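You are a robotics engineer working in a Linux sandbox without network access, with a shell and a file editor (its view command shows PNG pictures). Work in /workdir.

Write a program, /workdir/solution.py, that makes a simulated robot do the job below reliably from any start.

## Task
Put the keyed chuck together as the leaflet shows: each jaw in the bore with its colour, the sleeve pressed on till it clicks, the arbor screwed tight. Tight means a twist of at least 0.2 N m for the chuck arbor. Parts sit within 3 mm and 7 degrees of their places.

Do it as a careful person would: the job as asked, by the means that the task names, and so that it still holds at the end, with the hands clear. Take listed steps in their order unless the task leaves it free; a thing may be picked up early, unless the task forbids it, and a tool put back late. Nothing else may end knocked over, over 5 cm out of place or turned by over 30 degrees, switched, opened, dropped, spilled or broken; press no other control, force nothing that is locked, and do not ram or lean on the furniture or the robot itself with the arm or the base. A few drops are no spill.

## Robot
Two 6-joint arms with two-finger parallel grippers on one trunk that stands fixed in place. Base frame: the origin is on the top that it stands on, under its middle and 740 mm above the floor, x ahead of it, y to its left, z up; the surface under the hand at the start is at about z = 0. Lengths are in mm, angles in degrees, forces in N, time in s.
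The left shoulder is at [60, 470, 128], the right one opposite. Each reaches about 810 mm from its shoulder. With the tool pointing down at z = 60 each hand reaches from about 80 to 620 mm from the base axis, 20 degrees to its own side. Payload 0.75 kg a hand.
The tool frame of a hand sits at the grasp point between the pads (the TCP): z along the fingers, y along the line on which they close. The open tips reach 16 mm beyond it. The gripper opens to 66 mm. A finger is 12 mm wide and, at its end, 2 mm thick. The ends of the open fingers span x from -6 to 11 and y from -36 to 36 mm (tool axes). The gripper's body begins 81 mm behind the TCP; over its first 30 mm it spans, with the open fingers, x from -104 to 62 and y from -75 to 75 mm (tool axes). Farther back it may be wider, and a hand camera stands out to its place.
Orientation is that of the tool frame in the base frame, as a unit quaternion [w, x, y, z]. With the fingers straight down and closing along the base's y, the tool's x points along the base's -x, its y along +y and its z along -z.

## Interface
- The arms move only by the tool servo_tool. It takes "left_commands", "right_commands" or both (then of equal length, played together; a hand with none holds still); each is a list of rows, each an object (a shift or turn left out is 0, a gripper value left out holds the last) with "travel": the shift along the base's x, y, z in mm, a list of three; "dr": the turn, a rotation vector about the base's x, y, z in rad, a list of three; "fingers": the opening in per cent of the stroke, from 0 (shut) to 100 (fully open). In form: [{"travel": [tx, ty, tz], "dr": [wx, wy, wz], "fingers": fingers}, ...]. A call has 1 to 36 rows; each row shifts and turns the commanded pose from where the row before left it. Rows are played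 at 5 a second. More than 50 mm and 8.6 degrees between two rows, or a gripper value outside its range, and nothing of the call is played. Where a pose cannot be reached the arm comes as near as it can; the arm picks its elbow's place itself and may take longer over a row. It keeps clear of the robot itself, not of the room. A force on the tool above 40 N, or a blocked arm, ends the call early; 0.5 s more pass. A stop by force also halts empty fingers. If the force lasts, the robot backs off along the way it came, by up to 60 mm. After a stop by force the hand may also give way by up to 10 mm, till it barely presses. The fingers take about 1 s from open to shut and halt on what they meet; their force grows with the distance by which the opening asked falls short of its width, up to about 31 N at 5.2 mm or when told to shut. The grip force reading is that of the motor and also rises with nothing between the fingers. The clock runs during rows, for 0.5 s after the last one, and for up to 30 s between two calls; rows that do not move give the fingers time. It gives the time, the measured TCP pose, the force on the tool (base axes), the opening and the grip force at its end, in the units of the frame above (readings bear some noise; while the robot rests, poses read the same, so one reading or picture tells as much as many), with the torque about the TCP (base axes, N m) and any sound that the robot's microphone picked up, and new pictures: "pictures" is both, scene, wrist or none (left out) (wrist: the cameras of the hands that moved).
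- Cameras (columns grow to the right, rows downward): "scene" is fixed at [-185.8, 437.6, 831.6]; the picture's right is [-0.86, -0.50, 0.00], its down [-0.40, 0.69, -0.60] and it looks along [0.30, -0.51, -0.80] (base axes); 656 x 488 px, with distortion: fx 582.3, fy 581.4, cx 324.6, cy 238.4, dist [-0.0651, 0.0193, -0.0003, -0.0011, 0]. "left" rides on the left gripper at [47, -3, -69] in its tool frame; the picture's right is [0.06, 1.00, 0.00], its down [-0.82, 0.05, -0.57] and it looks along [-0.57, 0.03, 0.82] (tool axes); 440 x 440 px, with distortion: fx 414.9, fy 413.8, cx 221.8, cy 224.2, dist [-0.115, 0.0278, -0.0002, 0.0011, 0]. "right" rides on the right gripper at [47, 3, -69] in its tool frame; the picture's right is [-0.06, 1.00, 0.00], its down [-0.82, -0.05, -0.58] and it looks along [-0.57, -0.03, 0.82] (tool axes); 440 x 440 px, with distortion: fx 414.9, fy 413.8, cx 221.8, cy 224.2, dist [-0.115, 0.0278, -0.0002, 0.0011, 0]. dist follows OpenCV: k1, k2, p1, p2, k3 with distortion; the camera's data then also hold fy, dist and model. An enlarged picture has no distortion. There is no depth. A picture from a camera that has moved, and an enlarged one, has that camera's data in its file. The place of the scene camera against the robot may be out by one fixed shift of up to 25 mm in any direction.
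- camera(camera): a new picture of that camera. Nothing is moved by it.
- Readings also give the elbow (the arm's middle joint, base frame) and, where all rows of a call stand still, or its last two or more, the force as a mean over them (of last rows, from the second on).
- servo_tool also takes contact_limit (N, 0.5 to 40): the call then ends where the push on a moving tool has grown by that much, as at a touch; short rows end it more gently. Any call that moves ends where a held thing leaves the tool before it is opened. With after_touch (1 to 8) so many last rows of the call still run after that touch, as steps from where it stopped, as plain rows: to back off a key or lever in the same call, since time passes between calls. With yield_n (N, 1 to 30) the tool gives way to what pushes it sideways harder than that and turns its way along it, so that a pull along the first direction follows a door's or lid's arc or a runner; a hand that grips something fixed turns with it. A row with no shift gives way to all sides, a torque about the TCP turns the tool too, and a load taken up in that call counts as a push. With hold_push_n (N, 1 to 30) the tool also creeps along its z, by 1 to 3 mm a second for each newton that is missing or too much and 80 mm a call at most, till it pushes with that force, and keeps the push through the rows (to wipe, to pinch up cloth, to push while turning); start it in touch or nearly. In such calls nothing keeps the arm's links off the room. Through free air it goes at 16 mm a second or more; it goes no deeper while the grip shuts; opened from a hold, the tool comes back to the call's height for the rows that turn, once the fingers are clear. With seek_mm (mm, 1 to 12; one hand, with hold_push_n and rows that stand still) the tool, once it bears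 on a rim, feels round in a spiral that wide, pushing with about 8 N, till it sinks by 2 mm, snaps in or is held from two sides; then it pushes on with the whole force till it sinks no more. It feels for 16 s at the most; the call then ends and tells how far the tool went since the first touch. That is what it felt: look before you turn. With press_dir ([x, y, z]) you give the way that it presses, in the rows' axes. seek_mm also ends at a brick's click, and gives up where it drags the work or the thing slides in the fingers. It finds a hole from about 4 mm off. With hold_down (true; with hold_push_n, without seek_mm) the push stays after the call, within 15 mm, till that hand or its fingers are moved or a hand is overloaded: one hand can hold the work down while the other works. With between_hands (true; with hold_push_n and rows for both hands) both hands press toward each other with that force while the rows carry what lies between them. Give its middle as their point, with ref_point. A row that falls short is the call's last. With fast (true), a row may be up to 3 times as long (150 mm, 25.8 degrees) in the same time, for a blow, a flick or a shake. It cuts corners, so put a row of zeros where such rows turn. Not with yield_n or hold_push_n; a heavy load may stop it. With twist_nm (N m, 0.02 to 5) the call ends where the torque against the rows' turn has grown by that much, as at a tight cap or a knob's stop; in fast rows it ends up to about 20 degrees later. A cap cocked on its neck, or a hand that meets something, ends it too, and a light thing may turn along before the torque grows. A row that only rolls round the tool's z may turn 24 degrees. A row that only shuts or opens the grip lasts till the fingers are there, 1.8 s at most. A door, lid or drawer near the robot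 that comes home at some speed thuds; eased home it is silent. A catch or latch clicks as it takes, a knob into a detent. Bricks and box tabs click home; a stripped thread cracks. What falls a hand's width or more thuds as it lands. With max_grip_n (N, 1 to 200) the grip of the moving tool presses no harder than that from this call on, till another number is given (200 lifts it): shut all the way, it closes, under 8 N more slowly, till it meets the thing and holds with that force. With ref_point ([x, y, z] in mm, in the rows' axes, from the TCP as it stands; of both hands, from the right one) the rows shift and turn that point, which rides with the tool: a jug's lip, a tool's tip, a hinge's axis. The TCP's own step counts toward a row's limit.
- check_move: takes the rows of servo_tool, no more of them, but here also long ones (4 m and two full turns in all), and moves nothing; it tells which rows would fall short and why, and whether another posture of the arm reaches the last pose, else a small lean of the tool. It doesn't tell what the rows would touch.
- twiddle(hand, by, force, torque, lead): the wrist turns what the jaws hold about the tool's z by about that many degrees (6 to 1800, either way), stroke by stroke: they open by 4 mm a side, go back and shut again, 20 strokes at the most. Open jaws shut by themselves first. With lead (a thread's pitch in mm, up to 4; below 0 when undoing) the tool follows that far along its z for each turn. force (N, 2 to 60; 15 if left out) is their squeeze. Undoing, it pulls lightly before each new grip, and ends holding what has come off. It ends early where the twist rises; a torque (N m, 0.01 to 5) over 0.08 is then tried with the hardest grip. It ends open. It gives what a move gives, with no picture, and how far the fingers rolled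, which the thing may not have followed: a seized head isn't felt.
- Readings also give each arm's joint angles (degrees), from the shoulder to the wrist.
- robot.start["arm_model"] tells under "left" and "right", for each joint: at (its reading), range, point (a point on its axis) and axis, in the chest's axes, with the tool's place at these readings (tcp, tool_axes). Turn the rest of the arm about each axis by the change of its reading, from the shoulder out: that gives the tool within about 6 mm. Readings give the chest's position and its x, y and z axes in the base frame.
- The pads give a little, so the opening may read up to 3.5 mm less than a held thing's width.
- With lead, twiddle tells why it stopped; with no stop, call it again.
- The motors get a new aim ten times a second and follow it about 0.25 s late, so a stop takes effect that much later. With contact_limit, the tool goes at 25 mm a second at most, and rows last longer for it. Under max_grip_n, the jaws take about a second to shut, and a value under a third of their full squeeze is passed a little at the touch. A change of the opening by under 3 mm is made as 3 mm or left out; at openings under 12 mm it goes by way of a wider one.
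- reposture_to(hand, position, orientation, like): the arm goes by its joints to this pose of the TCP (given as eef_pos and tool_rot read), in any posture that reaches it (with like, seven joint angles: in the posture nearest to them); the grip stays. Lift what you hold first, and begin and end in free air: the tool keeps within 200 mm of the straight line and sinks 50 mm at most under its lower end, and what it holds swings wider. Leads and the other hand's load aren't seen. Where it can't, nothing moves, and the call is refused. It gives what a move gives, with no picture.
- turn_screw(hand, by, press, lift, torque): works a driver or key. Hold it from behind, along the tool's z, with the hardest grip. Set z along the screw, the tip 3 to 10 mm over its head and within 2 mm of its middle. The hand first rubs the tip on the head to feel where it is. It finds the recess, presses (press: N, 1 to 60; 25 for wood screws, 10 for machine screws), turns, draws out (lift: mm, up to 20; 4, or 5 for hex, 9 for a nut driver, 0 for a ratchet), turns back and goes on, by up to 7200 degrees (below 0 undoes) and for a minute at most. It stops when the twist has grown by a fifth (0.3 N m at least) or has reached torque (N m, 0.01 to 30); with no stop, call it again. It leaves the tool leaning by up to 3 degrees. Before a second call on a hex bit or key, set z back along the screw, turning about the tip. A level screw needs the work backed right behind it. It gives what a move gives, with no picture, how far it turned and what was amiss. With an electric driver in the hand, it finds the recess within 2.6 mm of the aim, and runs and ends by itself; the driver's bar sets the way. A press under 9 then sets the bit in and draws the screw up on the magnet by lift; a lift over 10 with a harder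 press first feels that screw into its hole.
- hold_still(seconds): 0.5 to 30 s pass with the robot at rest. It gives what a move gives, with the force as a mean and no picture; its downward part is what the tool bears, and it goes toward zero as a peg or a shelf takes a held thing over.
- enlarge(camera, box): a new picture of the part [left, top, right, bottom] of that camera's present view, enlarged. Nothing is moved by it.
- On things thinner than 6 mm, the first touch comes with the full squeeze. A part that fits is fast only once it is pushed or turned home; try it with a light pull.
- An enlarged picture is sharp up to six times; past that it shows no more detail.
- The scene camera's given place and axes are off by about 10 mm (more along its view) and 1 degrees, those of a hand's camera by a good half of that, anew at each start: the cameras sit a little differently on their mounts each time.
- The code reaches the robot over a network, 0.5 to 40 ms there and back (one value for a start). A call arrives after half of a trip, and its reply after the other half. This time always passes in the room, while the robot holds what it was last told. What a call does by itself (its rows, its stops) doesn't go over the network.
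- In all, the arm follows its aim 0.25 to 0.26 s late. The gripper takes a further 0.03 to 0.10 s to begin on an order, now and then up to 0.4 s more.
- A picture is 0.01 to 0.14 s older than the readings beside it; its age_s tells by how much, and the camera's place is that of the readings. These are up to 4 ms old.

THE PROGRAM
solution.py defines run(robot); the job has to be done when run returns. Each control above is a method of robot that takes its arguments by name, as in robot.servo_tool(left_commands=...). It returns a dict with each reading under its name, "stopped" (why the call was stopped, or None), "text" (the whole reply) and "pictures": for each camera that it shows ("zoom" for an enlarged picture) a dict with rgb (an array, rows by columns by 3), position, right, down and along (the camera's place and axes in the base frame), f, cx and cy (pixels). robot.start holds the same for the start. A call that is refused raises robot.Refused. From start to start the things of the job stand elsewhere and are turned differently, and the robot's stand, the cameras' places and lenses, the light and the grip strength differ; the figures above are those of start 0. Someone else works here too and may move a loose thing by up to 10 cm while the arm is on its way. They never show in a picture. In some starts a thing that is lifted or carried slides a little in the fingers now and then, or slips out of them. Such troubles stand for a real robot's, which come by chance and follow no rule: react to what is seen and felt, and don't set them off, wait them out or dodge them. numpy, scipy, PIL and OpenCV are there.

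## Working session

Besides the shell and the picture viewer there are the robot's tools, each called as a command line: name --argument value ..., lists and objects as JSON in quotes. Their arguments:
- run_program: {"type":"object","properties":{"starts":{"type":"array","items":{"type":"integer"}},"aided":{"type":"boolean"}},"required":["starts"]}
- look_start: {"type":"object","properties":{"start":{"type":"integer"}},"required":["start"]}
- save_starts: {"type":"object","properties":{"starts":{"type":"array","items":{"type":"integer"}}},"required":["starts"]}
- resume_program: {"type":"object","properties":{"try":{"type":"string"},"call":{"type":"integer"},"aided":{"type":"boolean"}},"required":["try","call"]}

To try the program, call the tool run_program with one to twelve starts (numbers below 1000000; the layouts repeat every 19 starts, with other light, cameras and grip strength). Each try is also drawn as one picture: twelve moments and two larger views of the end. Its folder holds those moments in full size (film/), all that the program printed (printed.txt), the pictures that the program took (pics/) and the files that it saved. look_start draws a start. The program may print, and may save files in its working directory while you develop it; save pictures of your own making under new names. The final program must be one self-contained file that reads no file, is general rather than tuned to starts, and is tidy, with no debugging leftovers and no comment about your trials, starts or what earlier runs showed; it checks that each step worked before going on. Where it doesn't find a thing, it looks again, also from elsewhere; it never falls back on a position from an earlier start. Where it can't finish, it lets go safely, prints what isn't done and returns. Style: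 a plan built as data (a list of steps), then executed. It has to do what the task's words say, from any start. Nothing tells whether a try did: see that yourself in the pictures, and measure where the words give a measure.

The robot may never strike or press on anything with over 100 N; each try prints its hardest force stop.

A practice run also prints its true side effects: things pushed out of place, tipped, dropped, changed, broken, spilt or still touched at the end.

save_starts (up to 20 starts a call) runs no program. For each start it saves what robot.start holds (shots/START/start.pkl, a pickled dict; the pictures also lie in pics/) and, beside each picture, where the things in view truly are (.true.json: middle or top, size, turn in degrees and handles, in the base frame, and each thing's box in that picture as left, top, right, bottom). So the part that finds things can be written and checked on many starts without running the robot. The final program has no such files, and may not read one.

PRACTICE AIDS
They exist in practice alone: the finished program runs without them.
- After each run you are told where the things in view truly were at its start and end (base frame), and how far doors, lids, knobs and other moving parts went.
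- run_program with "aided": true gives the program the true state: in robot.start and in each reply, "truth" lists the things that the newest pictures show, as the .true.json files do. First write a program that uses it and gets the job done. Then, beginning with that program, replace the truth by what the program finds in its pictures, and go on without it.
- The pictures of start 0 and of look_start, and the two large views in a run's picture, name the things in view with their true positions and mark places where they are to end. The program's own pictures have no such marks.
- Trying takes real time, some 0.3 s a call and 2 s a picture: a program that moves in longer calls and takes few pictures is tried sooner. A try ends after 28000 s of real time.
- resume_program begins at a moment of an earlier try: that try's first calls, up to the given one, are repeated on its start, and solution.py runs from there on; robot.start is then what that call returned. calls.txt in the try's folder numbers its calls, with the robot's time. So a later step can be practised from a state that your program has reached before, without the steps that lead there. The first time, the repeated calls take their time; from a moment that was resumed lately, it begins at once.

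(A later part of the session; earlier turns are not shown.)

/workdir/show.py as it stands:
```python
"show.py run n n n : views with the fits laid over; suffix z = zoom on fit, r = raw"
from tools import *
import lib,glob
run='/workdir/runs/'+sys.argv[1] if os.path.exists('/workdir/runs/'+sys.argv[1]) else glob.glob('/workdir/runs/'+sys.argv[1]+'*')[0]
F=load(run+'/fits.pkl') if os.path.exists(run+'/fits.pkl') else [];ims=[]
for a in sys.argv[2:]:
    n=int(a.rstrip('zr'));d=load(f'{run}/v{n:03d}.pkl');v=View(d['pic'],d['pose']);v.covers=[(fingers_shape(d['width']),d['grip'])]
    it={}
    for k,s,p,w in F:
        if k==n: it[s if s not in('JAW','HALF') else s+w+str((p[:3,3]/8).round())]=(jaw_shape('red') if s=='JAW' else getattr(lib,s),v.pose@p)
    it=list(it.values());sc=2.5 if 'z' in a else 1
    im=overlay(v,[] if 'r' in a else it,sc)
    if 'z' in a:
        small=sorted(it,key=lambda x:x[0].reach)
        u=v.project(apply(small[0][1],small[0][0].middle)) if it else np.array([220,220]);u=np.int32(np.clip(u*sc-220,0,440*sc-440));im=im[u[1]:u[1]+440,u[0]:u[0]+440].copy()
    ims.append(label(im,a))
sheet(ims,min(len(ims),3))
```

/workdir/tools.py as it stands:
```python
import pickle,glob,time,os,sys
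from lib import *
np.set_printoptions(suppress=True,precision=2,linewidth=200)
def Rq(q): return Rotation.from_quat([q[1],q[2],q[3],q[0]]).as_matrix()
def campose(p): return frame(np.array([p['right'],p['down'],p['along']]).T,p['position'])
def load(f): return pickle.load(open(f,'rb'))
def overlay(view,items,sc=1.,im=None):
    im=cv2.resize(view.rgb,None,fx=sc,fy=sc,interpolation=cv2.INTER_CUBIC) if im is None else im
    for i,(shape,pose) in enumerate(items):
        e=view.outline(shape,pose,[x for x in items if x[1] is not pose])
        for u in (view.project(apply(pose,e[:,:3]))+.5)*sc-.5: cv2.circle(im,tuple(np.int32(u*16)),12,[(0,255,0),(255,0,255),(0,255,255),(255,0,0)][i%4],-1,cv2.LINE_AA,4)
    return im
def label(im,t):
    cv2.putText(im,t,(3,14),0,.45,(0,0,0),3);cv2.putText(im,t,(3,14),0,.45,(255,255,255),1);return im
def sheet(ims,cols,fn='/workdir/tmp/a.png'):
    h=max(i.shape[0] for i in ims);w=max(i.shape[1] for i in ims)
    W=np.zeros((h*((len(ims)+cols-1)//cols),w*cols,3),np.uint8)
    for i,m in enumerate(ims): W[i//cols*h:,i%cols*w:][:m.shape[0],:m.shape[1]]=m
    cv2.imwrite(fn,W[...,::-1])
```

run_program --starts '[118,119,120,121,122,123,124,125]' --aided true

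```text
start 118: the program ran to its end; ended at 1451 s after 538 calls; force stops 0; side effects: none; picture: runs/069_start118/film.png
truly, at the start (base frame, mm): chuck body on its stand middle [160.0, 9.0, 50.0], turned 68.0 degrees; red chuck jaw middle [212.0, 291.0, 36.0], turned -85.0 degrees; yellow chuck jaw middle [217.0, 236.0, 36.0], turned -85.0 degrees; blue chuck jaw middle [222.0, 182.0, 36.0], turned -85.0 degrees; split nut half middle [164.0, 212.0, 14.0], turned -177.0 degrees; split nut half middle [106.0, 147.0, 14.0], turned -112.0 degrees; back ring middle [37.0, -238.0, 20.0], turned -97.0 degrees; knurled sleeve middle [133.0, -141.0, 28.0], turned -87.0 degrees; chuck arbor middle [55.0, -311.0, 14.0], turned -103.0 degrees; chuck leaflet middle [415.0, 40.0, 133.0], turned -94.0 degrees; jaw board middle [172.0, 232.0, 16.0], turned -85.0 degrees; sleeve board middle [83.0, -195.0, 13.0], turned -97.0 degrees
truly, at the end (base frame, mm): chuck body on its stand middle [160.0, 12.0, 50.0], turned 69.0 degrees; red chuck jaw middle [148.0, 17.0, 56.0], turned -164.0 degrees; yellow chuck jaw middle [162.0, 0.0, 56.0], turned 133.0 degrees; split nut half middle [151.0, -15.0, 25.0], turned -107.0 degrees; split nut half middle [155.0, 1.0, 67.0], turned -111.0 degrees; back ring middle [37.0, -238.0, 20.0], turned -97.0 degrees; knurled sleeve middle [133.0, -141.0, 28.0], turned -87.0 degrees; chuck arbor middle [55.0, -311.0, 14.0], turned -103.0 degrees; jaw board middle [172.0, 232.0, 16.0], turned -85.0 degrees; sleeve board middle [83.0, -195.0, 13.0], turned -97.0 degrees; chuck leaflet middle [415.0, 40.0, 133.0], turned -94.0 degrees
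first nut half: the left arm was stopped: injected drop
second nut half: the second nut half is no longer where it was
second nut half: the second nut half is no longer where it was
second nut half: the second nut half is no longer where it was
second nut half: the fingers did not close properly on the second nut half
second nut half: the second nut half is no longer where it was
second nut half: no free way for the left arm
second nut half: the second nut half was not found on the table
not done: second nut half, closing of the nut, sleeve, click of the sleeve, back ring, arbor, tightening of the arbor

start 119: the program ran to its end; ended at 1253 s after 530 calls; force stops 0; side effects: none; picture: runs/069_start119/film.png
truly, at the start (base frame, mm): chuck body on its stand middle [179.0, 37.0, 50.0], turned -169.0 degrees; red chuck jaw middle [163.0, 293.0, 36.0], turned -80.0 degrees; yellow chuck jaw middle [173.0, 238.0, 36.0], turned -80.0 degrees; blue chuck jaw middle [183.0, 184.0, 36.0], turned -80.0 degrees; split nut half middle [99.0, 214.0, 14.0], turned -124.0 degrees; split nut half middle [173.0, 138.0, 13.0], turned 66.0 degrees; back ring middle [106.0, -245.0, 20.0], turned -70.0 degrees; knurled sleeve middle [139.0, -112.0, 28.0], turned -44.0 degrees; chuck arbor middle [210.0, -178.0, 39.0], turned 103.0 degrees; chuck leaflet middle [405.0, -8.0, 133.0], turned -79.0 degrees; jaw board middle [129.0, 230.0, 16.0], turned -80.0 degrees; sleeve board middle [127.0, -186.0, 13.0], turned -70.0 degrees
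truly, at the end (base frame, mm): chuck body on its stand middle [179.0, 37.0, 50.0], turned -169.0 degrees; red chuck jaw middle [181.0, 24.0, 56.0], turned -135.0 degrees; yellow chuck jaw middle [188.0, 45.0, 56.0], turned -16.0 degrees; split nut half middle [166.0, 34.0, 67.0], turned -170.0 degrees; split nut half middle [190.0, 39.0, 67.0], turned 11.0 degrees; back ring middle [178.0, 36.0, 99.0], turned -101.0 degrees; knurled sleeve middle [179.0, 37.0, 76.0], turned -68.0 degrees; chuck arbor middle [179.0, 37.0, 120.0], turned -122.0 degrees; jaw board middle [128.0, 233.0, 16.0], turned -79.0 degrees; sleeve board middle [127.0, -186.0, 13.0], turned -70.0 degrees
first nut half: the left arm was stopped: injected drop
the chuck is assembled

start 120: the program ran to its end; ended at 1551 s after 688 calls; force stops 0; side effects: none; picture: runs/069_start120/film.png
truly, at the start (base frame, mm): chuck body on its stand middle [132.0, 1.0, 50.0], turned -102.0 degrees; red chuck jaw middle [191.0, 301.0, 36.0], turned -81.0 degrees; yellow chuck jaw middle [200.0, 246.0, 36.0], turned -81.0 degrees; blue chuck jaw middle [208.0, 192.0, 36.0], turned -81.0 degrees; split nut half middle [137.0, 134.0, 12.0], turned 169.0 degrees; split nut half middle [140.0, 333.0, 14.0], turned -74.0 degrees; back ring middle [86.0, -255.0, 20.0], turned -104.0 degrees; knurled sleeve middle [44.0, -151.0, 26.0], turned -137.0 degrees; chuck arbor middle [44.0, -303.0, 14.0], turned -123.0 degrees; chuck leaflet middle [409.0, -48.0, 133.0], turned -84.0 degrees; sleeve board middle [136.0, -218.0, 13.0], turned -104.0 degrees; jaw board middle [155.0, 240.0, 16.0], turned -81.0 degrees
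truly, at the end (base frame, mm): chuck body on its stand middle [132.0, 1.0, 50.0], turned -102.0 degrees; red chuck jaw middle [144.0, -1.0, 56.0], turned 107.0 degrees; yellow chuck jaw middle [128.0, 13.0, 56.0], turned 136.0 degrees; blue chuck jaw middle [123.0, -8.0, 56.0], turned -109.0 degrees; split nut half middle [129.0, -11.0, 67.0], turned -107.0 degrees; split nut half middle [136.0, 13.0, 67.0], turned 76.0 degrees; back ring middle [132.0, 1.0, 99.0], turned 48.0 degrees; knurled sleeve middle [132.0, 1.0, 76.0], turned -122.0 degrees; chuck arbor middle [132.0, 1.0, 120.0], turned -113.0 degrees; jaw board middle [155.0, 240.0, 16.0], turned -81.0 degrees; sleeve board middle [136.0, -218.0, 13.0], turned -104.0 degrees; chuck leaflet middle [409.0, -48.0, 133.0], turned -84.0 degrees
yellow jaw: the left arm was stopped: injected drop
second nut half: the left arm was stopped: injected drop
back ring: the right arm was stopped: injected drop
the chuck is assembled

start 121: the program ran to its end; ended at 1851 s after 794 calls; force stops 0; side effects: none; picture: runs/069_start121/film.png
truly, at the start (base frame, mm): chuck body on its stand middle [130.0, 24.0, 50.0], turned 117.0 degrees; red chuck jaw middle [137.0, 316.0, 36.0], turned -62.0 degrees; yellow chuck jaw middle [163.0, 267.0, 36.0], turned -62.0 degrees; blue chuck jaw middle [188.0, 219.0, 36.0], turned -62.0 degrees; split nut half middle [131.0, 149.0, 13.0], turned -5.0 degrees; split nut half middle [83.0, 190.0, 14.0], turned 117.0 degrees; back ring middle [95.0, -231.0, 20.0], turned -81.0 degrees; knurled sleeve middle [160.0, -126.0, 28.0], turned 6.0 degrees; chuck arbor middle [10.0, -201.0, 12.0], turned 176.0 degrees; chuck leaflet middle [403.0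, 36.0, 133.0], turned -97.0 degrees; sleeve board middle [127.0, -177.0, 13.0], turned -81.0 degrees; jaw board middle [123.0, 246.0, 16.0], turned -62.0 degrees
truly, at the end (base frame, mm): chuck body on its stand middle [211.0, 37.0, 50.0], turned 116.0 degrees; red chuck jaw middle [199.0, 31.0, 56.0], turned -178.0 degrees; yellow chuck jaw middle [221.0, 30.0, 56.0], turned -150.0 degrees; blue chuck jaw middle [212.0, 50.0, 56.0], turned 32.0 degrees; split nut half middle [205.0, 49.0, 67.0], turned 117.0 degrees; split nut half middle [216.0, 25.0, 67.0], turned -64.0 degrees; back ring middle [211.0, 37.0, 99.0], turned -112.0 degrees; knurled sleeve middle [211.0, 37.0, 76.0], turned 71.0 degrees; chuck arbor middle [211.0, 37.0, 120.0], turned -142.0 degrees; jaw board middle [123.0, 246.0, 16.0], turned -62.0 degrees; sleeve board middle [127.0, -177.0, 13.0], turned -81.0 degrees
red jaw: the left arm was stopped: injected drop
yellow jaw: the left arm was stopped: injected drop
second nut half: the left arm was stopped: injected drop
back ring: the right arm was stopped: injected drop
arbor: the right arm was stopped: injected drop
the chuck is assembled

start 122: the program ran to its end; ended at 902 s after 341 calls; force stops 0; side effects: none; picture: runs/069_start122/film.png
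truly, at the start (base frame, mm): chuck body on its stand middle [147.0, 43.0, 50.0], turned -147.0 degrees; red chuck jaw middle [211.0, 294.0, 36.0], turned -92.0 degrees; yellow chuck jaw middle [210.0, 239.0, 36.0], turned -92.0 degrees; blue chuck jaw middle [208.0, 184.0, 36.0], turned -92.0 degrees; split nut half middle [77.0, 292.0, 14.0], turned 22.0 degrees; split nut half middle [160.0, 288.0, 14.0], turned -108.0 degrees; back ring middle [100.0, -249.0, 20.0], turned -94.0 degrees; knurled sleeve middle [178.0, -149.0, 28.0], turned 154.0 degrees; chuck arbor middle [42.0, -318.0, 13.0], turned 30.0 degrees; chuck leaflet middle [408.0, -48.0, 133.0], turned -82.0 degrees; jaw board middle [165.0, 240.0, 16.0], turned -92.0 degrees; sleeve board middle [143.0, -203.0, 13.0], turned -94.0 degrees
truly, at the end (base frame, mm): chuck body on its stand middle [147.0, 43.0, 50.0], turned -147.0 degrees; red chuck jaw middle [162.0, -100.0, 5.0], turned 81.0 degrees; yellow chuck jaw middle [209.0, 239.0, 36.0], turned -92.0 degrees; blue chuck jaw middle [208.0, 184.0, 36.0], turned -92.0 degrees; split nut half middle [76.0, 292.0, 14.0], turned 22.0 degrees; split nut half middle [159.0, 288.0, 14.0], turned -108.0 degrees; back ring middle [100.0, -249.0, 20.0], turned -94.0 degrees; knurled sleeve middle [178.0, -149.0, 28.0], turned 154.0 degrees; chuck arbor middle [42.0, -318.0, 13.0], turned 30.0 degrees; jaw board middle [164.0, 241.0, 16.0], turned -92.0 degrees; sleeve board middle [143.0, -203.0, 13.0], turned -94.0 degrees; chuck leaflet middle [408.0, -48.0, 133.0], turned -82.0 degrees
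red jaw: the left arm was stopped: injected drop
red jaw: the red jaw is no longer where it was
red jaw: the red jaw was not found on the table
red jaw: the red jaw is not on the chuck
red jaw: the fingers did not close properly on the red jaw
red jaw: the fingers did not close properly on the red jaw
red jaw: the red jaw is no longer where it was
not done: red jaw, yellow jaw, blue jaw, first nut half, second nut half, closing of the nut, sleeve, click of the sleeve, back ring, arbor, tightening of the arbor

start 123: the program ran to its end; ended at 2393 s after 1018 calls; force stops 0; side effects: none; picture: runs/069_start123/film.png
truly, at the start (base frame, mm): chuck body on its stand middle [172.0, 23.0, 50.0], turned -62.0 degrees; red chuck jaw middle [184.0, 296.0, 36.0], turned -95.0 degrees; yellow chuck jaw middle [180.0, 241.0, 36.0], turned -95.0 degrees; blue chuck jaw middle [175.0, 186.0, 36.0], turned -95.0 degrees; split nut half middle [35.0, 244.0, 12.0], turned 160.0 degrees; split nut half middle [132.0, 204.0, 14.0], turned 0.0 degrees; back ring middle [124.0, -229.0, 20.0], turned -100.0 degrees; knurled sleeve middle [176.0, -110.0, 28.0], turned 84.0 degrees; chuck arbor middle [6.0, -202.0, 13.0], turned 50.0 degrees; chuck leaflet middle [404.0, 92.0, 133.0], turned -93.0 degrees; jaw board middle [135.0, 245.0, 16.0], turned -95.0 degrees; sleeve board middle [171.0, -189.0, 13.0], turned -100.0 degrees
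truly, at the end (base frame, mm): chuck body on its stand middle [172.0, 23.0, 50.0], turned -62.0 degrees; red chuck jaw middle [183.0, 29.0, 56.0], turned -69.0 degrees; blue chuck jaw middle [171.0, 10.0, 56.0], turned 44.0 degrees; split nut half middle [166.0, 34.0, 67.0], turned 118.0 degrees; split nut half middle [177.0, 12.0, 67.0], turned -62.0 degrees; back ring middle [171.0, 22.0, 99.0], turned -81.0 degrees; knurled sleeve middle [172.0, 23.0, 76.0], turned -161.0 degrees; chuck arbor middle [290.0, -486.0, 13.0], turned -41.0 degrees; jaw board middle [135.0, 245.0, 16.0], turned -95.0 degrees; sleeve board middle [171.0, -189.0, 13.0], turned -100.0 degrees; chuck leaflet middle [404.0, 92.0, 133.0], turned -93.0 degrees
red jaw: the left arm was stopped: injected drop
first nut half: the left arm was stopped: injected drop
second nut half: the left arm was stopped: injected drop
second nut half: the second nut half cannot be laid down as it is held
second nut half: the second nut half does not come to lie so that it can be fitted
back ring: the right arm was stopped: injected drop
arbor: the right arm was stopped: injected drop
arbor: the arbor was not found on the table
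arbor: the arbor is not on the chuck
arbor: the arbor was not found on the table
arbor: the arbor is not on the chuck
arbor: the arbor was not found on the table
arbor: the arbor is not on the chuck
not done: arbor, tightening of the arbor

start 124: the program ran to its end; ended at 2252 s after 935 calls; force stops 0; side effects: none; picture: runs/069_start124/film.png
truly, at the start (base frame, mm): chuck body on its stand middle [188.0, -25.0, 50.0], turned 165.0 degrees; red chuck jaw middle [202.0, 210.0, 36.0], turned -99.0 degrees; yellow chuck jaw middle [194.0, 155.0, 36.0], turned -99.0 degrees; blue chuck jaw middle [186.0, 101.0, 36.0], turned -99.0 degrees; split nut half middle [140.0, 288.0, 5.0], turned -106.0 degrees; split nut half middle [29.0, 113.0, 12.0], turned -130.0 degrees; knurled sleeve middle [163.0, -152.0, 28.0], turned 57.0 degrees; chuck arbor middle [147.0, -334.0, 22.0], turned -72.0 degrees; chuck leaflet middle [411.0, 50.0, 133.0], turned -84.0 degrees; jaw board middle [149.0, 162.0, 16.0], turned -99.0 degrees; sleeve board middle [120.0, -245.0, 13.0], turned -87.0 degrees
truly, at the end (base frame, mm): chuck body on its stand middle [188.0, -25.0, 50.0], turned 165.0 degrees; yellow chuck jaw middle [200.0, -21.0, 56.0], turned -164.0 degrees; blue chuck jaw middle [179.0, -16.0, 56.0], turned -158.0 degrees; split nut half middle [199.0, -28.0, 67.0], turned -16.0 degrees; split nut half middle [176.0, -20.0, 67.0], turned 163.0 degrees; back ring middle [188.0, -24.0, 99.0], turned -169.0 degrees; knurled sleeve middle [188.0, -25.0, 76.0], turned 121.0 degrees; chuck arbor middle [188.0, -25.0, 120.0], turned -30.0 degrees; sleeve board middle [120.0, -245.0, 13.0], turned -87.0 degrees; jaw board middle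 [149.0, 163.0, 16.0], turned -98.0 degrees; chuck leaflet middle [411.0, 50.0, 133.0], turned -84.0 degrees
blue jaw: the left arm was stopped: injected drop
first nut half: the left arm was stopped: injected drop
first nut half: no free way for the left arm
second nut half: the left arm was stopped: injected drop
back ring: the right arm was stopped: injected drop
arbor: the right arm was stopped: injected drop
the chuck is assembled

start 125: the program ran to its end; ended at 1941 s after 773 calls; force stops 1, the hardest at 43 N; side effects: none; picture: runs/069_start125/film.png
truly, at the start (base frame, mm): chuck body on its stand middle [181.0, 42.0, 50.0], turned -39.0 degrees; red chuck jaw middle [186.0, 296.0, 36.0], turned -95.0 degrees; yellow chuck jaw middle [180.0, 241.0, 36.0], turned -95.0 degrees; blue chuck jaw middle [175.0, 186.0, 36.0], turned -95.0 degrees; split nut half middle [128.0, 337.0, 13.0], turned 18.0 degrees; split nut half middle [45.0, 246.0, 13.0], turned 108.0 degrees; back ring middle [54.0, -237.0, 20.0], turned -110.0 degrees; knurled sleeve middle [51.0, -151.0, 28.0], turned -54.0 degrees; chuck arbor middle [120.0, -249.0, 22.0], turned 88.0 degrees; chuck leaflet middle [399.0, 2.0, 133.0], turned -84.0 degrees; jaw board middle [136.0, 245.0, 16.0], turned -95.0 degrees; sleeve board middle [108.0, -205.0, 13.0], turned -110.0 degrees
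truly, at the end (base frame, mm): chuck body on its stand middle [175.0, -26.0, 50.0], turned -37.0 degrees; red chuck jaw middle [182.0, -16.0, 56.0], turned 142.0 degrees; yellow chuck jaw middle [162.0, -25.0, 56.0], turned 44.0 degrees; blue chuck jaw middle [180.0, -37.0, 56.0], turned -111.0 degrees; split nut half middle [162.0, -23.0, 67.0], turned 173.0 degrees; split nut half middle [246.0, 460.0, 5.0], turned -48.0 degrees; back ring middle [54.0, -236.0, 20.0], turned -110.0 degrees; knurled sleeve middle [51.0, -150.0, 28.0], turned -54.0 degrees; chuck arbor middle [120.0, -249.0, 22.0], turned 149.0 degrees; jaw board middle [135.0, 245.0, 16.0], turned -95.0 degrees; sleeve board middle [108.0, -205.0, 13.0], turned -110.0 degrees
yellow jaw: the left arm was stopped: injected drop
blue jaw: the left arm was stopped: injected drop
blue jaw: the fingers did not close properly on the blue jaw
blue jaw: the fingers did not close properly on the blue jaw
blue jaw: the blue jaw is no longer where it was
first nut half: the left arm was stopped: stopped in row 5 (left hand): the held thing left the tool; the commanded pose is now the measured one
first nut half: the left arm was stopped: stopped in row 5 (left hand): the held thing left the tool; the commanded pose is now the measured one
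second nut half: the left arm was stopped: injected drop
second nut half: the second nut half was not found on the table
second nut half: the second nut half is not on the chuck
second nut half: the second nut half is no longer where it was
second nut half: the second nut half is no longer where it was
second nut half: the second nut half is no longer where it was
second nut half: the right arm was stopped: stopped in row 25 (right hand): the force on the tool passed its limit at 43 N (the readings are from after the stop); the commanded pose is now the measured one
not done: second nut half, closing of the nut, sleeve, click of the sleeve, back ring, arbor, tightening of the arbor
```

```bash
cd /workdir; awk '/STEP second nut/{f=1} f' runs/069_start118/out.txt | grep -v "fit examine\|locate\|fetch\|install\|CHECKP\|check_board\|recover" | cut -c1-190 | head -75
```

```text
[255 590s] STEP second nut half real902
[259 600s]    found HALF 0.06 [234. 278.  28.] t78;
[259 600s]    found HALF 0.24 [254. 283.  18.] t93; 0.22 [252. 303.  19.] t93;
[263 612s]    found HALF 0.06 [ 99. 140.  11.] t10;
[263 612s]    found HALF 0.16 [109. 138.  19.] t83; 0.09 [ 86. 155.   9.] t94;
[267 625s]    found HALF 0.18 [252. 317.  16.] t100;
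[267 625s]    found HALF 0.30 [255. 303.   6.] t99; 0.23 [254. 307.   6.] t81;
[267 625s] scan left    cpu237
[291 658s]    found HALF 0.14 [260. 168.  23.] t74; 0.14 [140.  72.   8.] t16; 0.09 [222. 176.  12.] t8;
[291 658s]    found HALF 0.27 [265. 194.   5.] t96; 0.26 [262. 225.  10.] t108; 0.25 [330. 214.  13.] t73;
[291 658s] scan left    cpu267
[309 708s]    found HALF 0.22 [154. -17.  11.] t39; 0.15 [177. -49.   8.] t18; 0.10 [211.  43.   9.] t18;
[309 708s]    found HALF 0.49 [ 115. -135.   26.] t171; 0.45 [ 147. -152.   22.] t174; 0.39 [151. -15.  27.] t11;
[314 749s]    found HALF 0.46 [ 117. -126.   28.] t164;
[314 749s]    found HALF 0.29 [ 138. -127.   15.] t1; 0.25 [ 128. -155.   17.] t9;
[314 749s]    MOVE 9.1 right [ 116.3 -147.9   43.1] lean29@-3 y38 w 3.80 rest [] from [ 128.4 -132.8   31.8] t164@-138 x143
[314 749s]    MOVE 9.1 right [ 116.3 -147.9   43.1] lean29@-3 y38 w 3.80 rest [] from [ 128.4 -132.8   31.8] t164@-138 x143
[314 749s] pick right second nut half   cpu361
[317 783s]    fit pick HALF v[118] sh0.25 p0.50 n16 d[ 0.8 -1.6 -0.2] r[ 0.   0.  -0.2]
[317 783s] TROUBLE the second nut half is no longer where it was
[319 785s] STEP second nut half real1427
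[324 793s]    found HALF 0.35 [ 120. -127.   30.] t158;
[324 793s]    found HALF 0.27 [ 128. -107.   18.] t87; 0.24 [ 137. -123.    3.] t172;
[324 793s] scan right    cpu367
[348 828s]    found HALF 0.16 [ 162. -287.    3.] t177; 0.13 [ 135. -207.   13.] t6; 0.10 [ 129. -220.   15.] t14;
[348 828s]    found HALF 0.34 [ 134. -123.   19.] t177; 0.31 [ 148. -135.   20.] t177; 0.25 [ 307. -127.   29.] t79;
[352 862s]    found HALF 0.25 [ 135. -118.   19.] t175;
[352 862s]    found HALF 0.29 [ 151. -131.   14.] t4; 0.22 [ 120. -133.   14.] t172;
[352 862s] scan left    cpu402
[371 892s]    found HALF 0.25 [151. -16.  12.] t158; 0.20 [267. 163.   7.] t25; 0.13 [213.  42.   5.] t13;
[371 892s]    found HALF 0.50 [ 113. -138.   26.] t12; 0.34 [ 148. -144.   26.] t175; 0.34 [152. -15.  24.] t7;
[376 929s]    found HALF 0.28 [ 118. -130.   28.] t11;
[376 929s]    found HALF 0.29 [ 120. -148.    7.] t7; 0.25 [ 131. -124.   15.] t172;
[380 939s]    found HALF 0.22 [ 145. -140.   26.] t174;
[380 939s]    found HALF 0.27 [ 141. -125.   15.] t7; 0.11 [ 167. -154.   21.] t92;
[385 957s]    found HALF 0.52 [149. -13.  25.] t1;
[385 957s]    found HALF 0.52 [149. -13.  25.] t1; 0.22 [162. -12.  26.] t2;
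[385 957s]    MOVE 37.3 left [153.4  -1.3  39. ] lean22@69 y-21 w 49 rest [140.8 163.8   9. ] t0@-147 x150 from [153.3  -1.6  19.8] t0@-110 x-111
[385 957s] pick left second nut half   cpu451
[389 982s]    fit pick HALF v[150] sh0.00 p0.50 n0 d[ 0. -0.  0.] r[-0.  0.  0.]
[389 982s] TROUBLE the second nut half is no longer where it was
[391 984s] STEP second nut half real1720
[395 995s]    found HALF 0.50 [150. -13.  25.] t1;
[395 995s]    found HALF 0.45 [151. -14.  24.] t176; 0.23 [142.  -4.  12.] t17;
[395 995s]    MOVE 42.8 left [153.8  -1.7  38.2] lean23@70 y-20 w 49 rest [130.  182.5   9. ] t0@-27 x-90 from [153.9  -1.5  20.3] t0@38 x-110
[395 995s] pick left second nut half   cpu469
[399 1020s]    fit pick HALF v[153] sh0.00 p0.50 n0 d[0. 0. 0.] r[-0. -0.  0.]
[399 1020s] TROUBLE the second nut half is no longer where it was
[401 1022s] STEP second nut half real1766
[405 1034s]    found HALF 0.54 [149. -13.  25.] t1;
[405 1034s]    found HALF 0.54 [149. -13.  25.] t1;
[405 1034s]    MOVE 44.1 left [153.5  -1.2  38.8] lean22@70 y160 w 49 rest [130.  182.5   9. ] t0@-27 x-90 from [153.4  -1.5  19.6] t0@-103 x-110
[405 1034s] pick left second nut half   cpu487
[408 1054s]    fit pick HALF v[156] sh0.74 p0.22 n90 d[ 0.3 -0.3 -0.7] r[-1.1  0.2 -0.1]
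[409 1057s]    settle [ 0.4 -0.5  0.4] -> [ 0.4 -0.5  0.4] 0.5deg in 0
[411 1060s]    settle [-0.4  1.3 -0. ] -> [0.9 0.2 0.1] 0.6deg in 1
[412 1062s]    squeezed 52.10 10.20 [157.   -1.7  38.1] lean24@71 y160 q [ 72.  21. 103.  24.  38. 123.]
[414 1065s] TROUBLE the fingers did not close properly on the second nut half
[416 1066s] STEP second nut half real1820
[420 1074s]    found HALF 0.64 [150. -15.  25.] t1;
[420 1074s]    found HALF 0.64 [150. -15.  25.] t1; 0.30 [142.  -8.  13.] t14;
[420 1074s]    MOVE 43.6 left [153.7  -4.4  39.1] lean15@71 y-19 w 49 rest [140.8 163.8   9. ] t0@-147 x150 from [154.2  -3.1  19.6] t0@-85 x-109
[420 1074s]    MOVE 43.6 left [153.7  -4.4  39.1] lean15@71 y-19 w 49 rest [140.8 163.8   9. ] t0@-147 x150 from [154.2  -3.1  19.6] t0@-85 x-109
[420 1074s] pick left second nut half   cpu535
[424 1114s]    fit pick HALF v[159] sh0.00 p0.50 n0 d[-0.  0.  0.] r[ 0. -0. -0.]
[424 1114s] TROUBLE the second nut half is no longer where it was
[426 1116s] STEP second nut half real1944
[430 1127s]    found HALF 0.46 [150. -15.  22.] t2;
[430 1127s]    found HALF 0.56 [150. -15.  24.] t1;
[430 1127s]    MOVE 44.5 left [154.   -4.5  39. ] lean15@70 y160 w 49 rest [140.8 163.8   9. ] t0@-147 x150 from [154.5  -3.2  19.4] t0@17 x-110
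[430 1127s]    MOVE 44.5 left [154.   -4.5  39. ] lean15@70 y160 w 49 rest [140.8 163.8   9. ] t0@-147 x150 from [154.5  -3.2  19.4] t0@17 x-110
[430 1127s] pick left second nut half   cpu586
[433 1161s]    fit pick HALF v[162] sh0.83 p0.42 n111 d[-0.3 -0.  -0.6] r[-0.4  0.1  0.1]
[435 1164s]    settle [ 0.3  1.4 -1.4] -> [-0.7 -0.8 -1.1] 0.5deg in 1
[436 1166s]    settle [0.1 1.  0. ] -> [0.1 1.  0. ] 0.4deg in 0
```

```bash
cd /workdir && awk '/STEP first nut/{f=1} /STEP second nut/{f=0} f' runs/069_start118/out.txt | grep -v "fit examine\|locate\|fetch\|install\|CHECKP\|check_board\|recover\|settle" | cut -c1-190 | head -50; python show.py 069_start118 148 149 153 156 159 162
```

```text
[184 417s] STEP first nut half real657
[184 417s]    nut yaw 0.00
[188 426s]    found HALF 0.39 [162. 214.  10.] t2;
[188 426s]    found HALF 0.57 [162. 215.  13.] t1;
[188 426s]    MOVE 7.2 left [176.4 215.9  27.6] lean30@3 y93 w 49 rest None from [174.4 215.8   8.9] t0@-139 x-177
[188 426s] pick left first nut half   cpu166
[191 436s]    fit pick HALF v[66] sh0.70 p0.56 n131 d[ 0.   0.2 -1.4] r[-0.   0.5  0.3]
[194 442s]    squeezed 47.60 9.30 [176.7 217.3  26.3] lean31@3 y93 q [ 48.  11. 124.  28.  66.  32.]
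[196 443s]    fit fit_hold HALF v[67] sh0.84 p0.57 n148 d[ 0.1 -0.3  0.1] r[0.  1.3 2.2]
[196 443s] lower left first nut half cpu168
[196 443s] draw_back left cpu168
[197 450s] DROP first nut half 16 [153.7, -6.6, 130.6]
[197 450s] TROUBLE the left arm was stopped: injected drop
[199 451s] STEP first nut half real701
[199 451s]    nut yaw 0.00
[199 451s] scan left    cpu169
[217 474s]    found HALF 0.40 [104. 150.  11.] t6; 0.23 [155. -17.  10.] t146; 0.15 [213.  44.   6.] t24;
[217 474s]    found HALF 0.49 [ 114. -137.   15.] t4; 0.40 [104. 150.  11.] t6; 0.40 [ 147. -152.   19.] t176;
[222 513s]    found HALF 0.08 [ 120. -129.   13.] t6;
[222 513s]    found HALF 0.33 [ 117. -136.   15.] t4; 0.24 [ 117. -148.   14.] t170;
[227 529s]    found HALF 0.49 [104. 149.  13.] t5;
[227 529s]    found HALF 0.58 [104. 150.  14.] t3;
[227 529s]    MOVE 7.7 left [109.5 162.9  27.6] lean30@67 y-23 w 49 rest None from [108.7 161.    8.9] t0@-162 x-113
[227 529s] pick left first nut half   cpu209
[230 543s]    fit pick HALF v[81] sh0.79 p0.91 n151 d[-0.4 -2.1  0.2] r[-0.5  0.3  0.3]
[234 551s]    squeezed 47.60 10.10 [109.5 160.5  27.6] lean31@68 y-22 q [ 67.  -3. 144.  57.  26. -97.]
[236 553s]    fit fit_hold HALF v[82] sh0.78 p0.79 n139 d[0.6 0.5 0.1] r[ 0.4 -0.5  0.3]
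[236 553s] lower left first nut half cpu210
[236 553s] draw_back left cpu210
[238 558s]    fit fit_hold HALF v[83] sh0.76 p0.81 n139 d[0.6 0.7 0.1] r[ 0.5 -0.3  0.1]
[238 558s]    fit see_body BODY v[83] sh0.63 p0.50 n289 d[-0.2 -0.6  0.1] r[ 0.1  0.1 -0.6]
[238 558s]    fit see_body BODY v[83] sh0.62 p0.50 n289 d[ 0.1 -0.4 -0. ] r[ 0. -0. -0.]
[241 563s]    fit fit_hold HALF v[84] sh0.76 p0.85 n139 d[0.6 0.8 0. ] r[ 0.9 -0.3  0.2]
[241 563s]    fit see_body BODY v[84] sh0.68 p0.50 n181 d[0.2 0.2 0.4] r[ 0.2 -0.  -0.1]
[241 563s]    fit see_body BODY v[84] sh0.67 p0.50 n183 d[0.1 0.1 0.2] r[ 0.  0. -0.]
[243 567s]    fit fit_hold HALF v[85] sh0.65 p0.69 n57 d[ 0.7  0.4 -0.2] r[ 1.6 -0.5  0.4]
[243 567s]    fit see_body BODY v[85] sh0.71 p0.50 n270 d[ 0.2 -0.2  0.4] r[ 0.2 -0.1  0. ]
[243 567s]    fit see_body BODY v[85] sh0.71 p0.50 n273 d[ 0.1 -0.2  0.3] r[ 0. -0. -0.]
[246 573s]    slide_in True [-0.9 -0.8  1.6] 0.7deg
[248 574s]    fit fit_hold HALF v[86] sh0.68 p0.44 n67 d[0.6 1.2 0.1] r[ 1.  -0.8  0.3]
[248 574s] let_go left cpu216
[250 579s] seated first nut half cpu216
[250 579s] inspect first nut half cpu216
[250 579s] hand_at_chuck cpu216
[253 584s]    fit see_body BODY v[87] sh0.75 p0.98 n435 d[ 0.1 -0.2  0. ] r[-0.1 -0.   0.1]
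[253 584s]    fit see_body BODY v[87] sh0.75 p0.98 n429 d[ 0.1 -0.2  0. ] r[-0.1 -0.   0. ]
[255 590s]    fit see_body BODY v[88] sh0.67 p0.84 n427 d[-0.2  0.1 -0.4] r[-0.2  0.4  0.4]
[255 590s]    fit see_body BODY v[88] sh0.66 p0.84 n419 d[-0.1  0.1 -0.2] r[-0.   0.1  0.1]
[255 590s]    fit inspect HALF v[87, 88] sh0.61 p0.49 n239 d[-0.2  0.1 -0.3] r[-1.6  1.2 -0.8]
[255 590s]    fit inspect HALF v[87, 88] sh0.35 p0.31 n202 d[0.2 0.2 0.4] r[1.  2.6 0.3]
```

View /workdir/tmp/a.png

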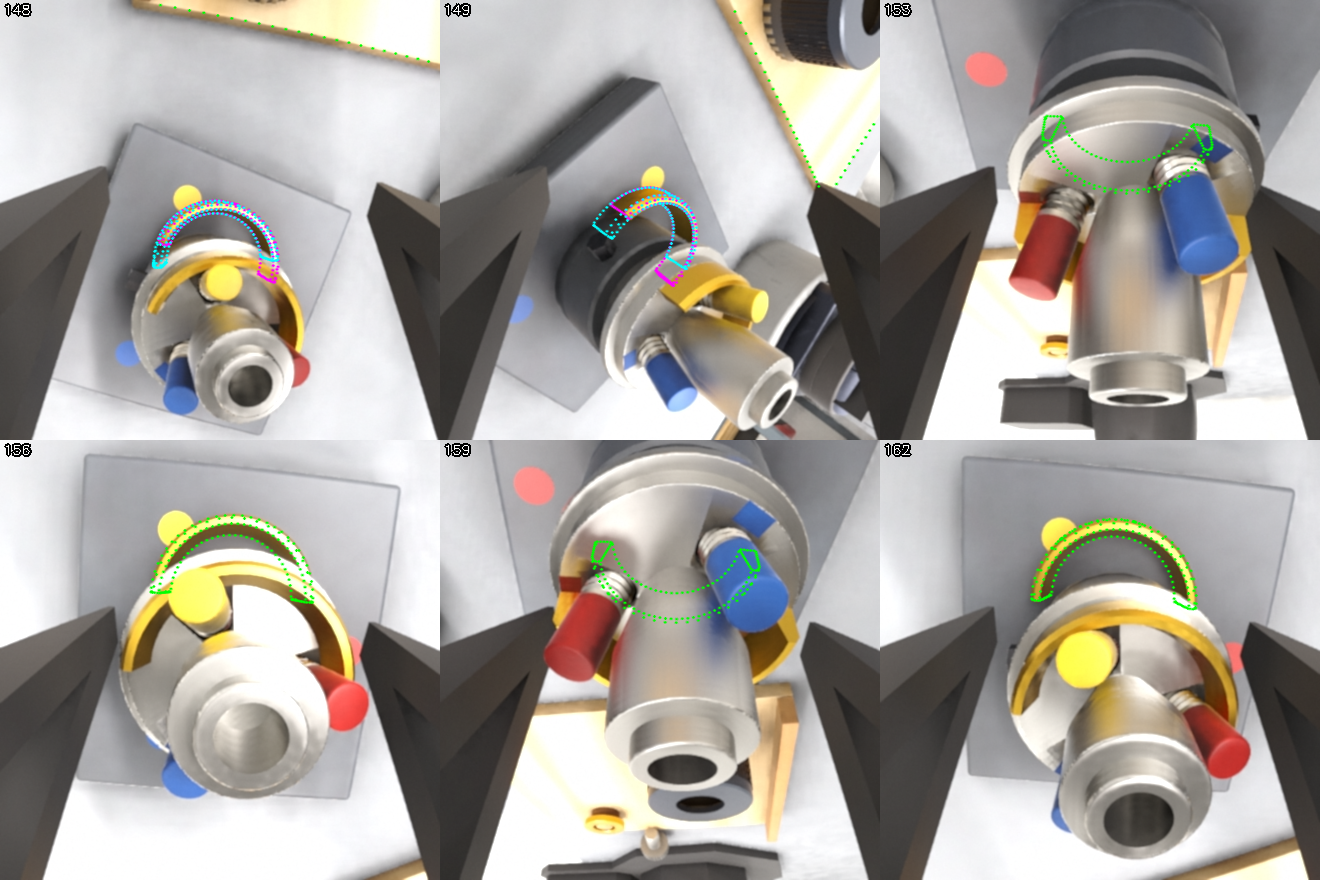

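```bash
cd /workdir && awk '/DROP/{f=1} f' runs/069_start122/out.txt | grep -v "fit examine\|locate\|fetch\|install\|CHECKP\|check_board\|recover\|see_body\|fit inspect\|STEP" | cut -c1-190 | head -75
```

```text
[88 229s] DROP red jaw 18 [174.6, 9.3, 148.4]
[88 229s] TROUBLE the left arm was stopped: injected drop
[90 231s] scan left    cpu81
[106 250s]    found JAW 0.56 [ 165. -100.   15.] t114; 0.54 [ 204. -110.    5.] t98; 0.37 [ 178. -123.   10.] t98;
[111 265s]    found JAW 0.42 [ 166. -101.   13.] t116;
[111 265s]    found JAW 0.35 [ 164. -107.    3.] t87; 0.18 [173. -99.  28.] t1;
[111 265s]    MOVE 24.4 right [161.5 -95.   33.2] lean32@26 y-77 w 10 rest [ 246.5 -356.6    4.3] t90@-60 x120 from [142.5 -95.3  27.5] t116@-14 x-15
[111 265s] pick right red jaw   cpu120
[115 309s]    fit pick JAW v[48] sh0.27 p0.81 n109 d[-0.1 -1.   0.4] r[-0.5 -0.6 -0.8]
[115 309s] TROUBLE the red jaw is no longer where it was
[123 330s]    found JAW 0.37 [ 167. -101.   15.] t119;
[123 330s]    found JAW 0.35 [ 164. -107.    5.] t88; 0.25 [174. -99.  27.] t2;
[123 330s] scan left    cpu125
[139 354s]    found JAW 0.56 [ 164. -100.   15.] t115; 0.41 [ 178. -123.   12.] t99; 0.28 [ 203. -110.    7.] t81;
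[143 368s]    found JAW 0.40 [ 164. -100.   15.] t115;
[143 368s]    found JAW 0.31 [170. -99.  27.] t1; 0.29 [171. -99.  26.] t2;
[143 368s] scan right    cpu135
[168 402s]    found JAW 0.41 [ 163. -102.    9.] t104; 0.35 [ 203. -110.   13.] t105; 0.21 [188. -87.   7.] t91;
[168 402s]    found JAW 0.44 [ 163. -107.   17.] t117; 0.36 [ 202. -110.   13.] t106; 0.32 [ 241. -230.    6.] t95;
[173 441s]    found JAW 0.27 [ 165. -104.   18.] t120;
[173 441s]    found JAW 0.33 [ 163. -106.    5.] t91; 0.20 [ 143. -113.   16.] t91;
[179 458s]    found JAW 0.26 [ 203. -110.   13.] t111;
[179 458s]    found JAW 0.31 [ 203. -108.    3.] t91; 0.18 [ 181. -113.   35.] t2;
[179 458s] scan left    cpu169
[204 493s]    found JAW 0.22 [146. 410.   4.] t89; 0.19 [131. 384.  19.] t106; 0.18 [269. 283.  15.] t109;
[204 493s]    found JAW 0.33 [294. 118.   6.] t92; 0.31 [-57. 418.   5.] t89; 0.29 [267. 196.   3.] t97;
[208 525s]    found JAW 0.13 [203. 173.  39.] t7;
[208 525s]    found JAW 0.20 [199. 167.   2.] t93; 0.14 [219. 173.  30.] t6;
[208 525s] TROUBLE the red jaw was not found on the table
[210 529s] seated red jaw cpu200
[210 529s] inspect red jaw cpu200
[210 529s] hand_at_chuck cpu200
[214 536s] TROUBLE the red jaw is not on the chuck
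[216 538s] scan left    cpu203
[232 558s]    found JAW 0.55 [ 164. -101.   15.] t115; 0.42 [ 177. -123.   15.] t101; 0.32 [ 201. -106.   16.] t126;
[236 572s]    found JAW 0.31 [ 166. -101.   13.] t119;
[236 572s]    found JAW 0.33 [ 163. -107.    4.] t90; 0.20 [184. -86.   2.] t88;
[236 572s] scan left    cpu212
[260 606s]    found JAW 0.20 [269. 246.   0.] t92; 0.20 [143. 396.  19.] t110; 0.19 [125. 381.   9.] t95;
[260 606s]    found JAW 0.34 [294. 118.   7.] t94; 0.27 [255. 168.  22.] t92; 0.23 [265. 198.  25.] t90;
[264 637s]    found JAW 0.09 [209. 169.  36.] t1;
[264 637s]    found JAW 0.21 [228. 191.  19.] t101; 0.10 [200. 170.  12.] t87;
[268 647s]    found JAW 0.31 [294. 118.   3.] t93;
[268 647s]    found JAW 0.30 [299. 110.  13.] t90; 0.27 [295. 119.   4.] t83;
[268 647s] scan right    cpu243
[293 679s]    found JAW 0.47 [ 162. -104.    5.] t88; 0.36 [ 202. -110.   11.] t105; 0.18 [ 178. -126.    9.] t98;
[293 679s]    found JAW 0.43 [ 164. -103.   15.] t117; 0.35 [ 203. -110.    9.] t87; 0.30 [ 333. -192.    8.] t94;
[298 718s]    found JAW 0.45 [ 164. -101.   16.] t115;
[298 718s]    found JAW 0.34 [ 163. -107.    4.] t89; 0.16 [173. -98.  27.] t2;
[298 718s]    MOVE 24.4 right [158.7 -96.9  33. ] lean26@9 y99 w 10 rest [ 246.5 -356.6    4.3] t90@-60 x120 from [140.1 -94.9  26.3] t115@-14 x-12
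[298 718s] pick right red jaw   cpu304
[302 759s]    fit pick JAW v[133] sh0.40 p0.93 n133 d[ 0.1 -1.2  0.4] r[-0.1 -0.3 -0.1]
[304 762s]    settle [-1.1 -1.1 -1.1] -> [-0.5  0.7  0.4] 0.6deg in 1
[305 764s]    settle [-1.  -0.2  0.4] -> [-1.  -0.2  0.4] 0.2deg in 0
[306 765s]    squeezed 0.00 23.70 [159.8 -97.1  32.9] lean26@9 y98 q [64. 25. 98. 23. 73. 43.]
[308 768s] TROUBLE the fingers did not close properly on the red jaw
[315 784s]    found JAW 0.48 [ 165. -101.   12.] t115;
[315 784s]    found JAW 0.35 [ 163. -106.    6.] t93; 0.16 [173. -98.  26.] t2;
[315 784s]    MOVE 24.8 right [160.3 -95.3  32.8] lean32@27 y85 w 10 rest [ 246.5 -356.6    4.3] t90@-60 x120 from [141.5 -95.7  26.8] t115@-14 x-12
[315 784s] pick right red jaw   cpu336
[319 824s]    fit pick JAW v[136] sh0.46 p0.94 n132 d[-0.8 -0.7  0.5] r[-0.1 -0.2 -0. ]
[320 826s]    settle [-0.1 -0.2  0.6] -> [-0.1 -0.2  0.6] 0.4deg in 0
[323 831s]    settle [-0.1 -1.4  0.2] -> [ 0.3 -0.5 -0.1] 0.1deg in 2
[324 832s]    squeezed 0.00 26.30 [159.2 -95.4  33.5] lean31@28 y85 q [65. 31. 89. 20. 85. 65.]
[326 835s] TROUBLE the fingers did not close properly on the red jaw
[333 850s]    found JAW 0.45 [ 166. -101.   13.] t116;
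[333 850s]    found JAW 0.35 [ 163. -106.    5.] t91; 0.18 [182. -85.   8.] t83;
[333 850s]    MOVE 24.9 right [160.8 -97.6  34. ] lean28@8 y-118 w 10 rest [ 246.5 -356.6    4.3] t90@-60 x120 from [142.1 -95.4  27.9] t116@-14 x-13
[333 850s] pick right red jaw   cpu367
[337 892s]    fit pick JAW v[139] sh0.24 p0.93 n109 d[-0.4 -1.1 -0.1] r[-0.1  0.1 -0.2]
[337 892s] TROUBLE the red jaw is no longer where it was
[341 902s] end real 1472.76 cpu 367.63
```

```bash
cd /workdir && python show.py 069_start122 46 47 133; cat show.py | head -30
```

```text
"show.py run n n n : views with the fits laid over; suffix z = zoom on fit, r = raw"
from tools import *
import lib,glob
run='/workdir/runs/'+sys.argv[1] if os.path.exists('/workdir/runs/'+sys.argv[1]) else glob.glob('/workdir/runs/'+sys.argv[1]+'*')[0]
F=load(run+'/fits.pkl') if os.path.exists(run+'/fits.pkl') else [];ims=[]
for a in sys.argv[2:]:
    n=int(a.rstrip('zr'));d=load(f'{run}/v{n:03d}.pkl');v=View(d['pic'],d['pose']);v.covers=[(fingers_shape(d['width']),d['grip'])]
    it={}
    for k,s,p,w in F:
        if k==n: it[s if s not in('JAW','HALF') else s+w+str((p[:3,3]/8).round())]=(jaw_shape('red') if s=='JAW' else getattr(lib,s),v.pose@p)
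    it=list(it.values());sc=2.5 if 'z' in a else 1
    im=overlay(v,[] if 'r' in a else it,sc)
    if 'z' in a:
        small=sorted(it,key=lambda x:x[0].reach)
        u=v.project(apply(small[0][1],small[0][0].middle)) if it else np.array([220,220]);u=np.int32(np.clip(u*sc-220,0,440*sc-440));im=im[u[1]:u[1]+440,u[0]:u[0]+440].copy()
    ims.append(label(im,a))
sheet(ims,min(len(ims),3))
```

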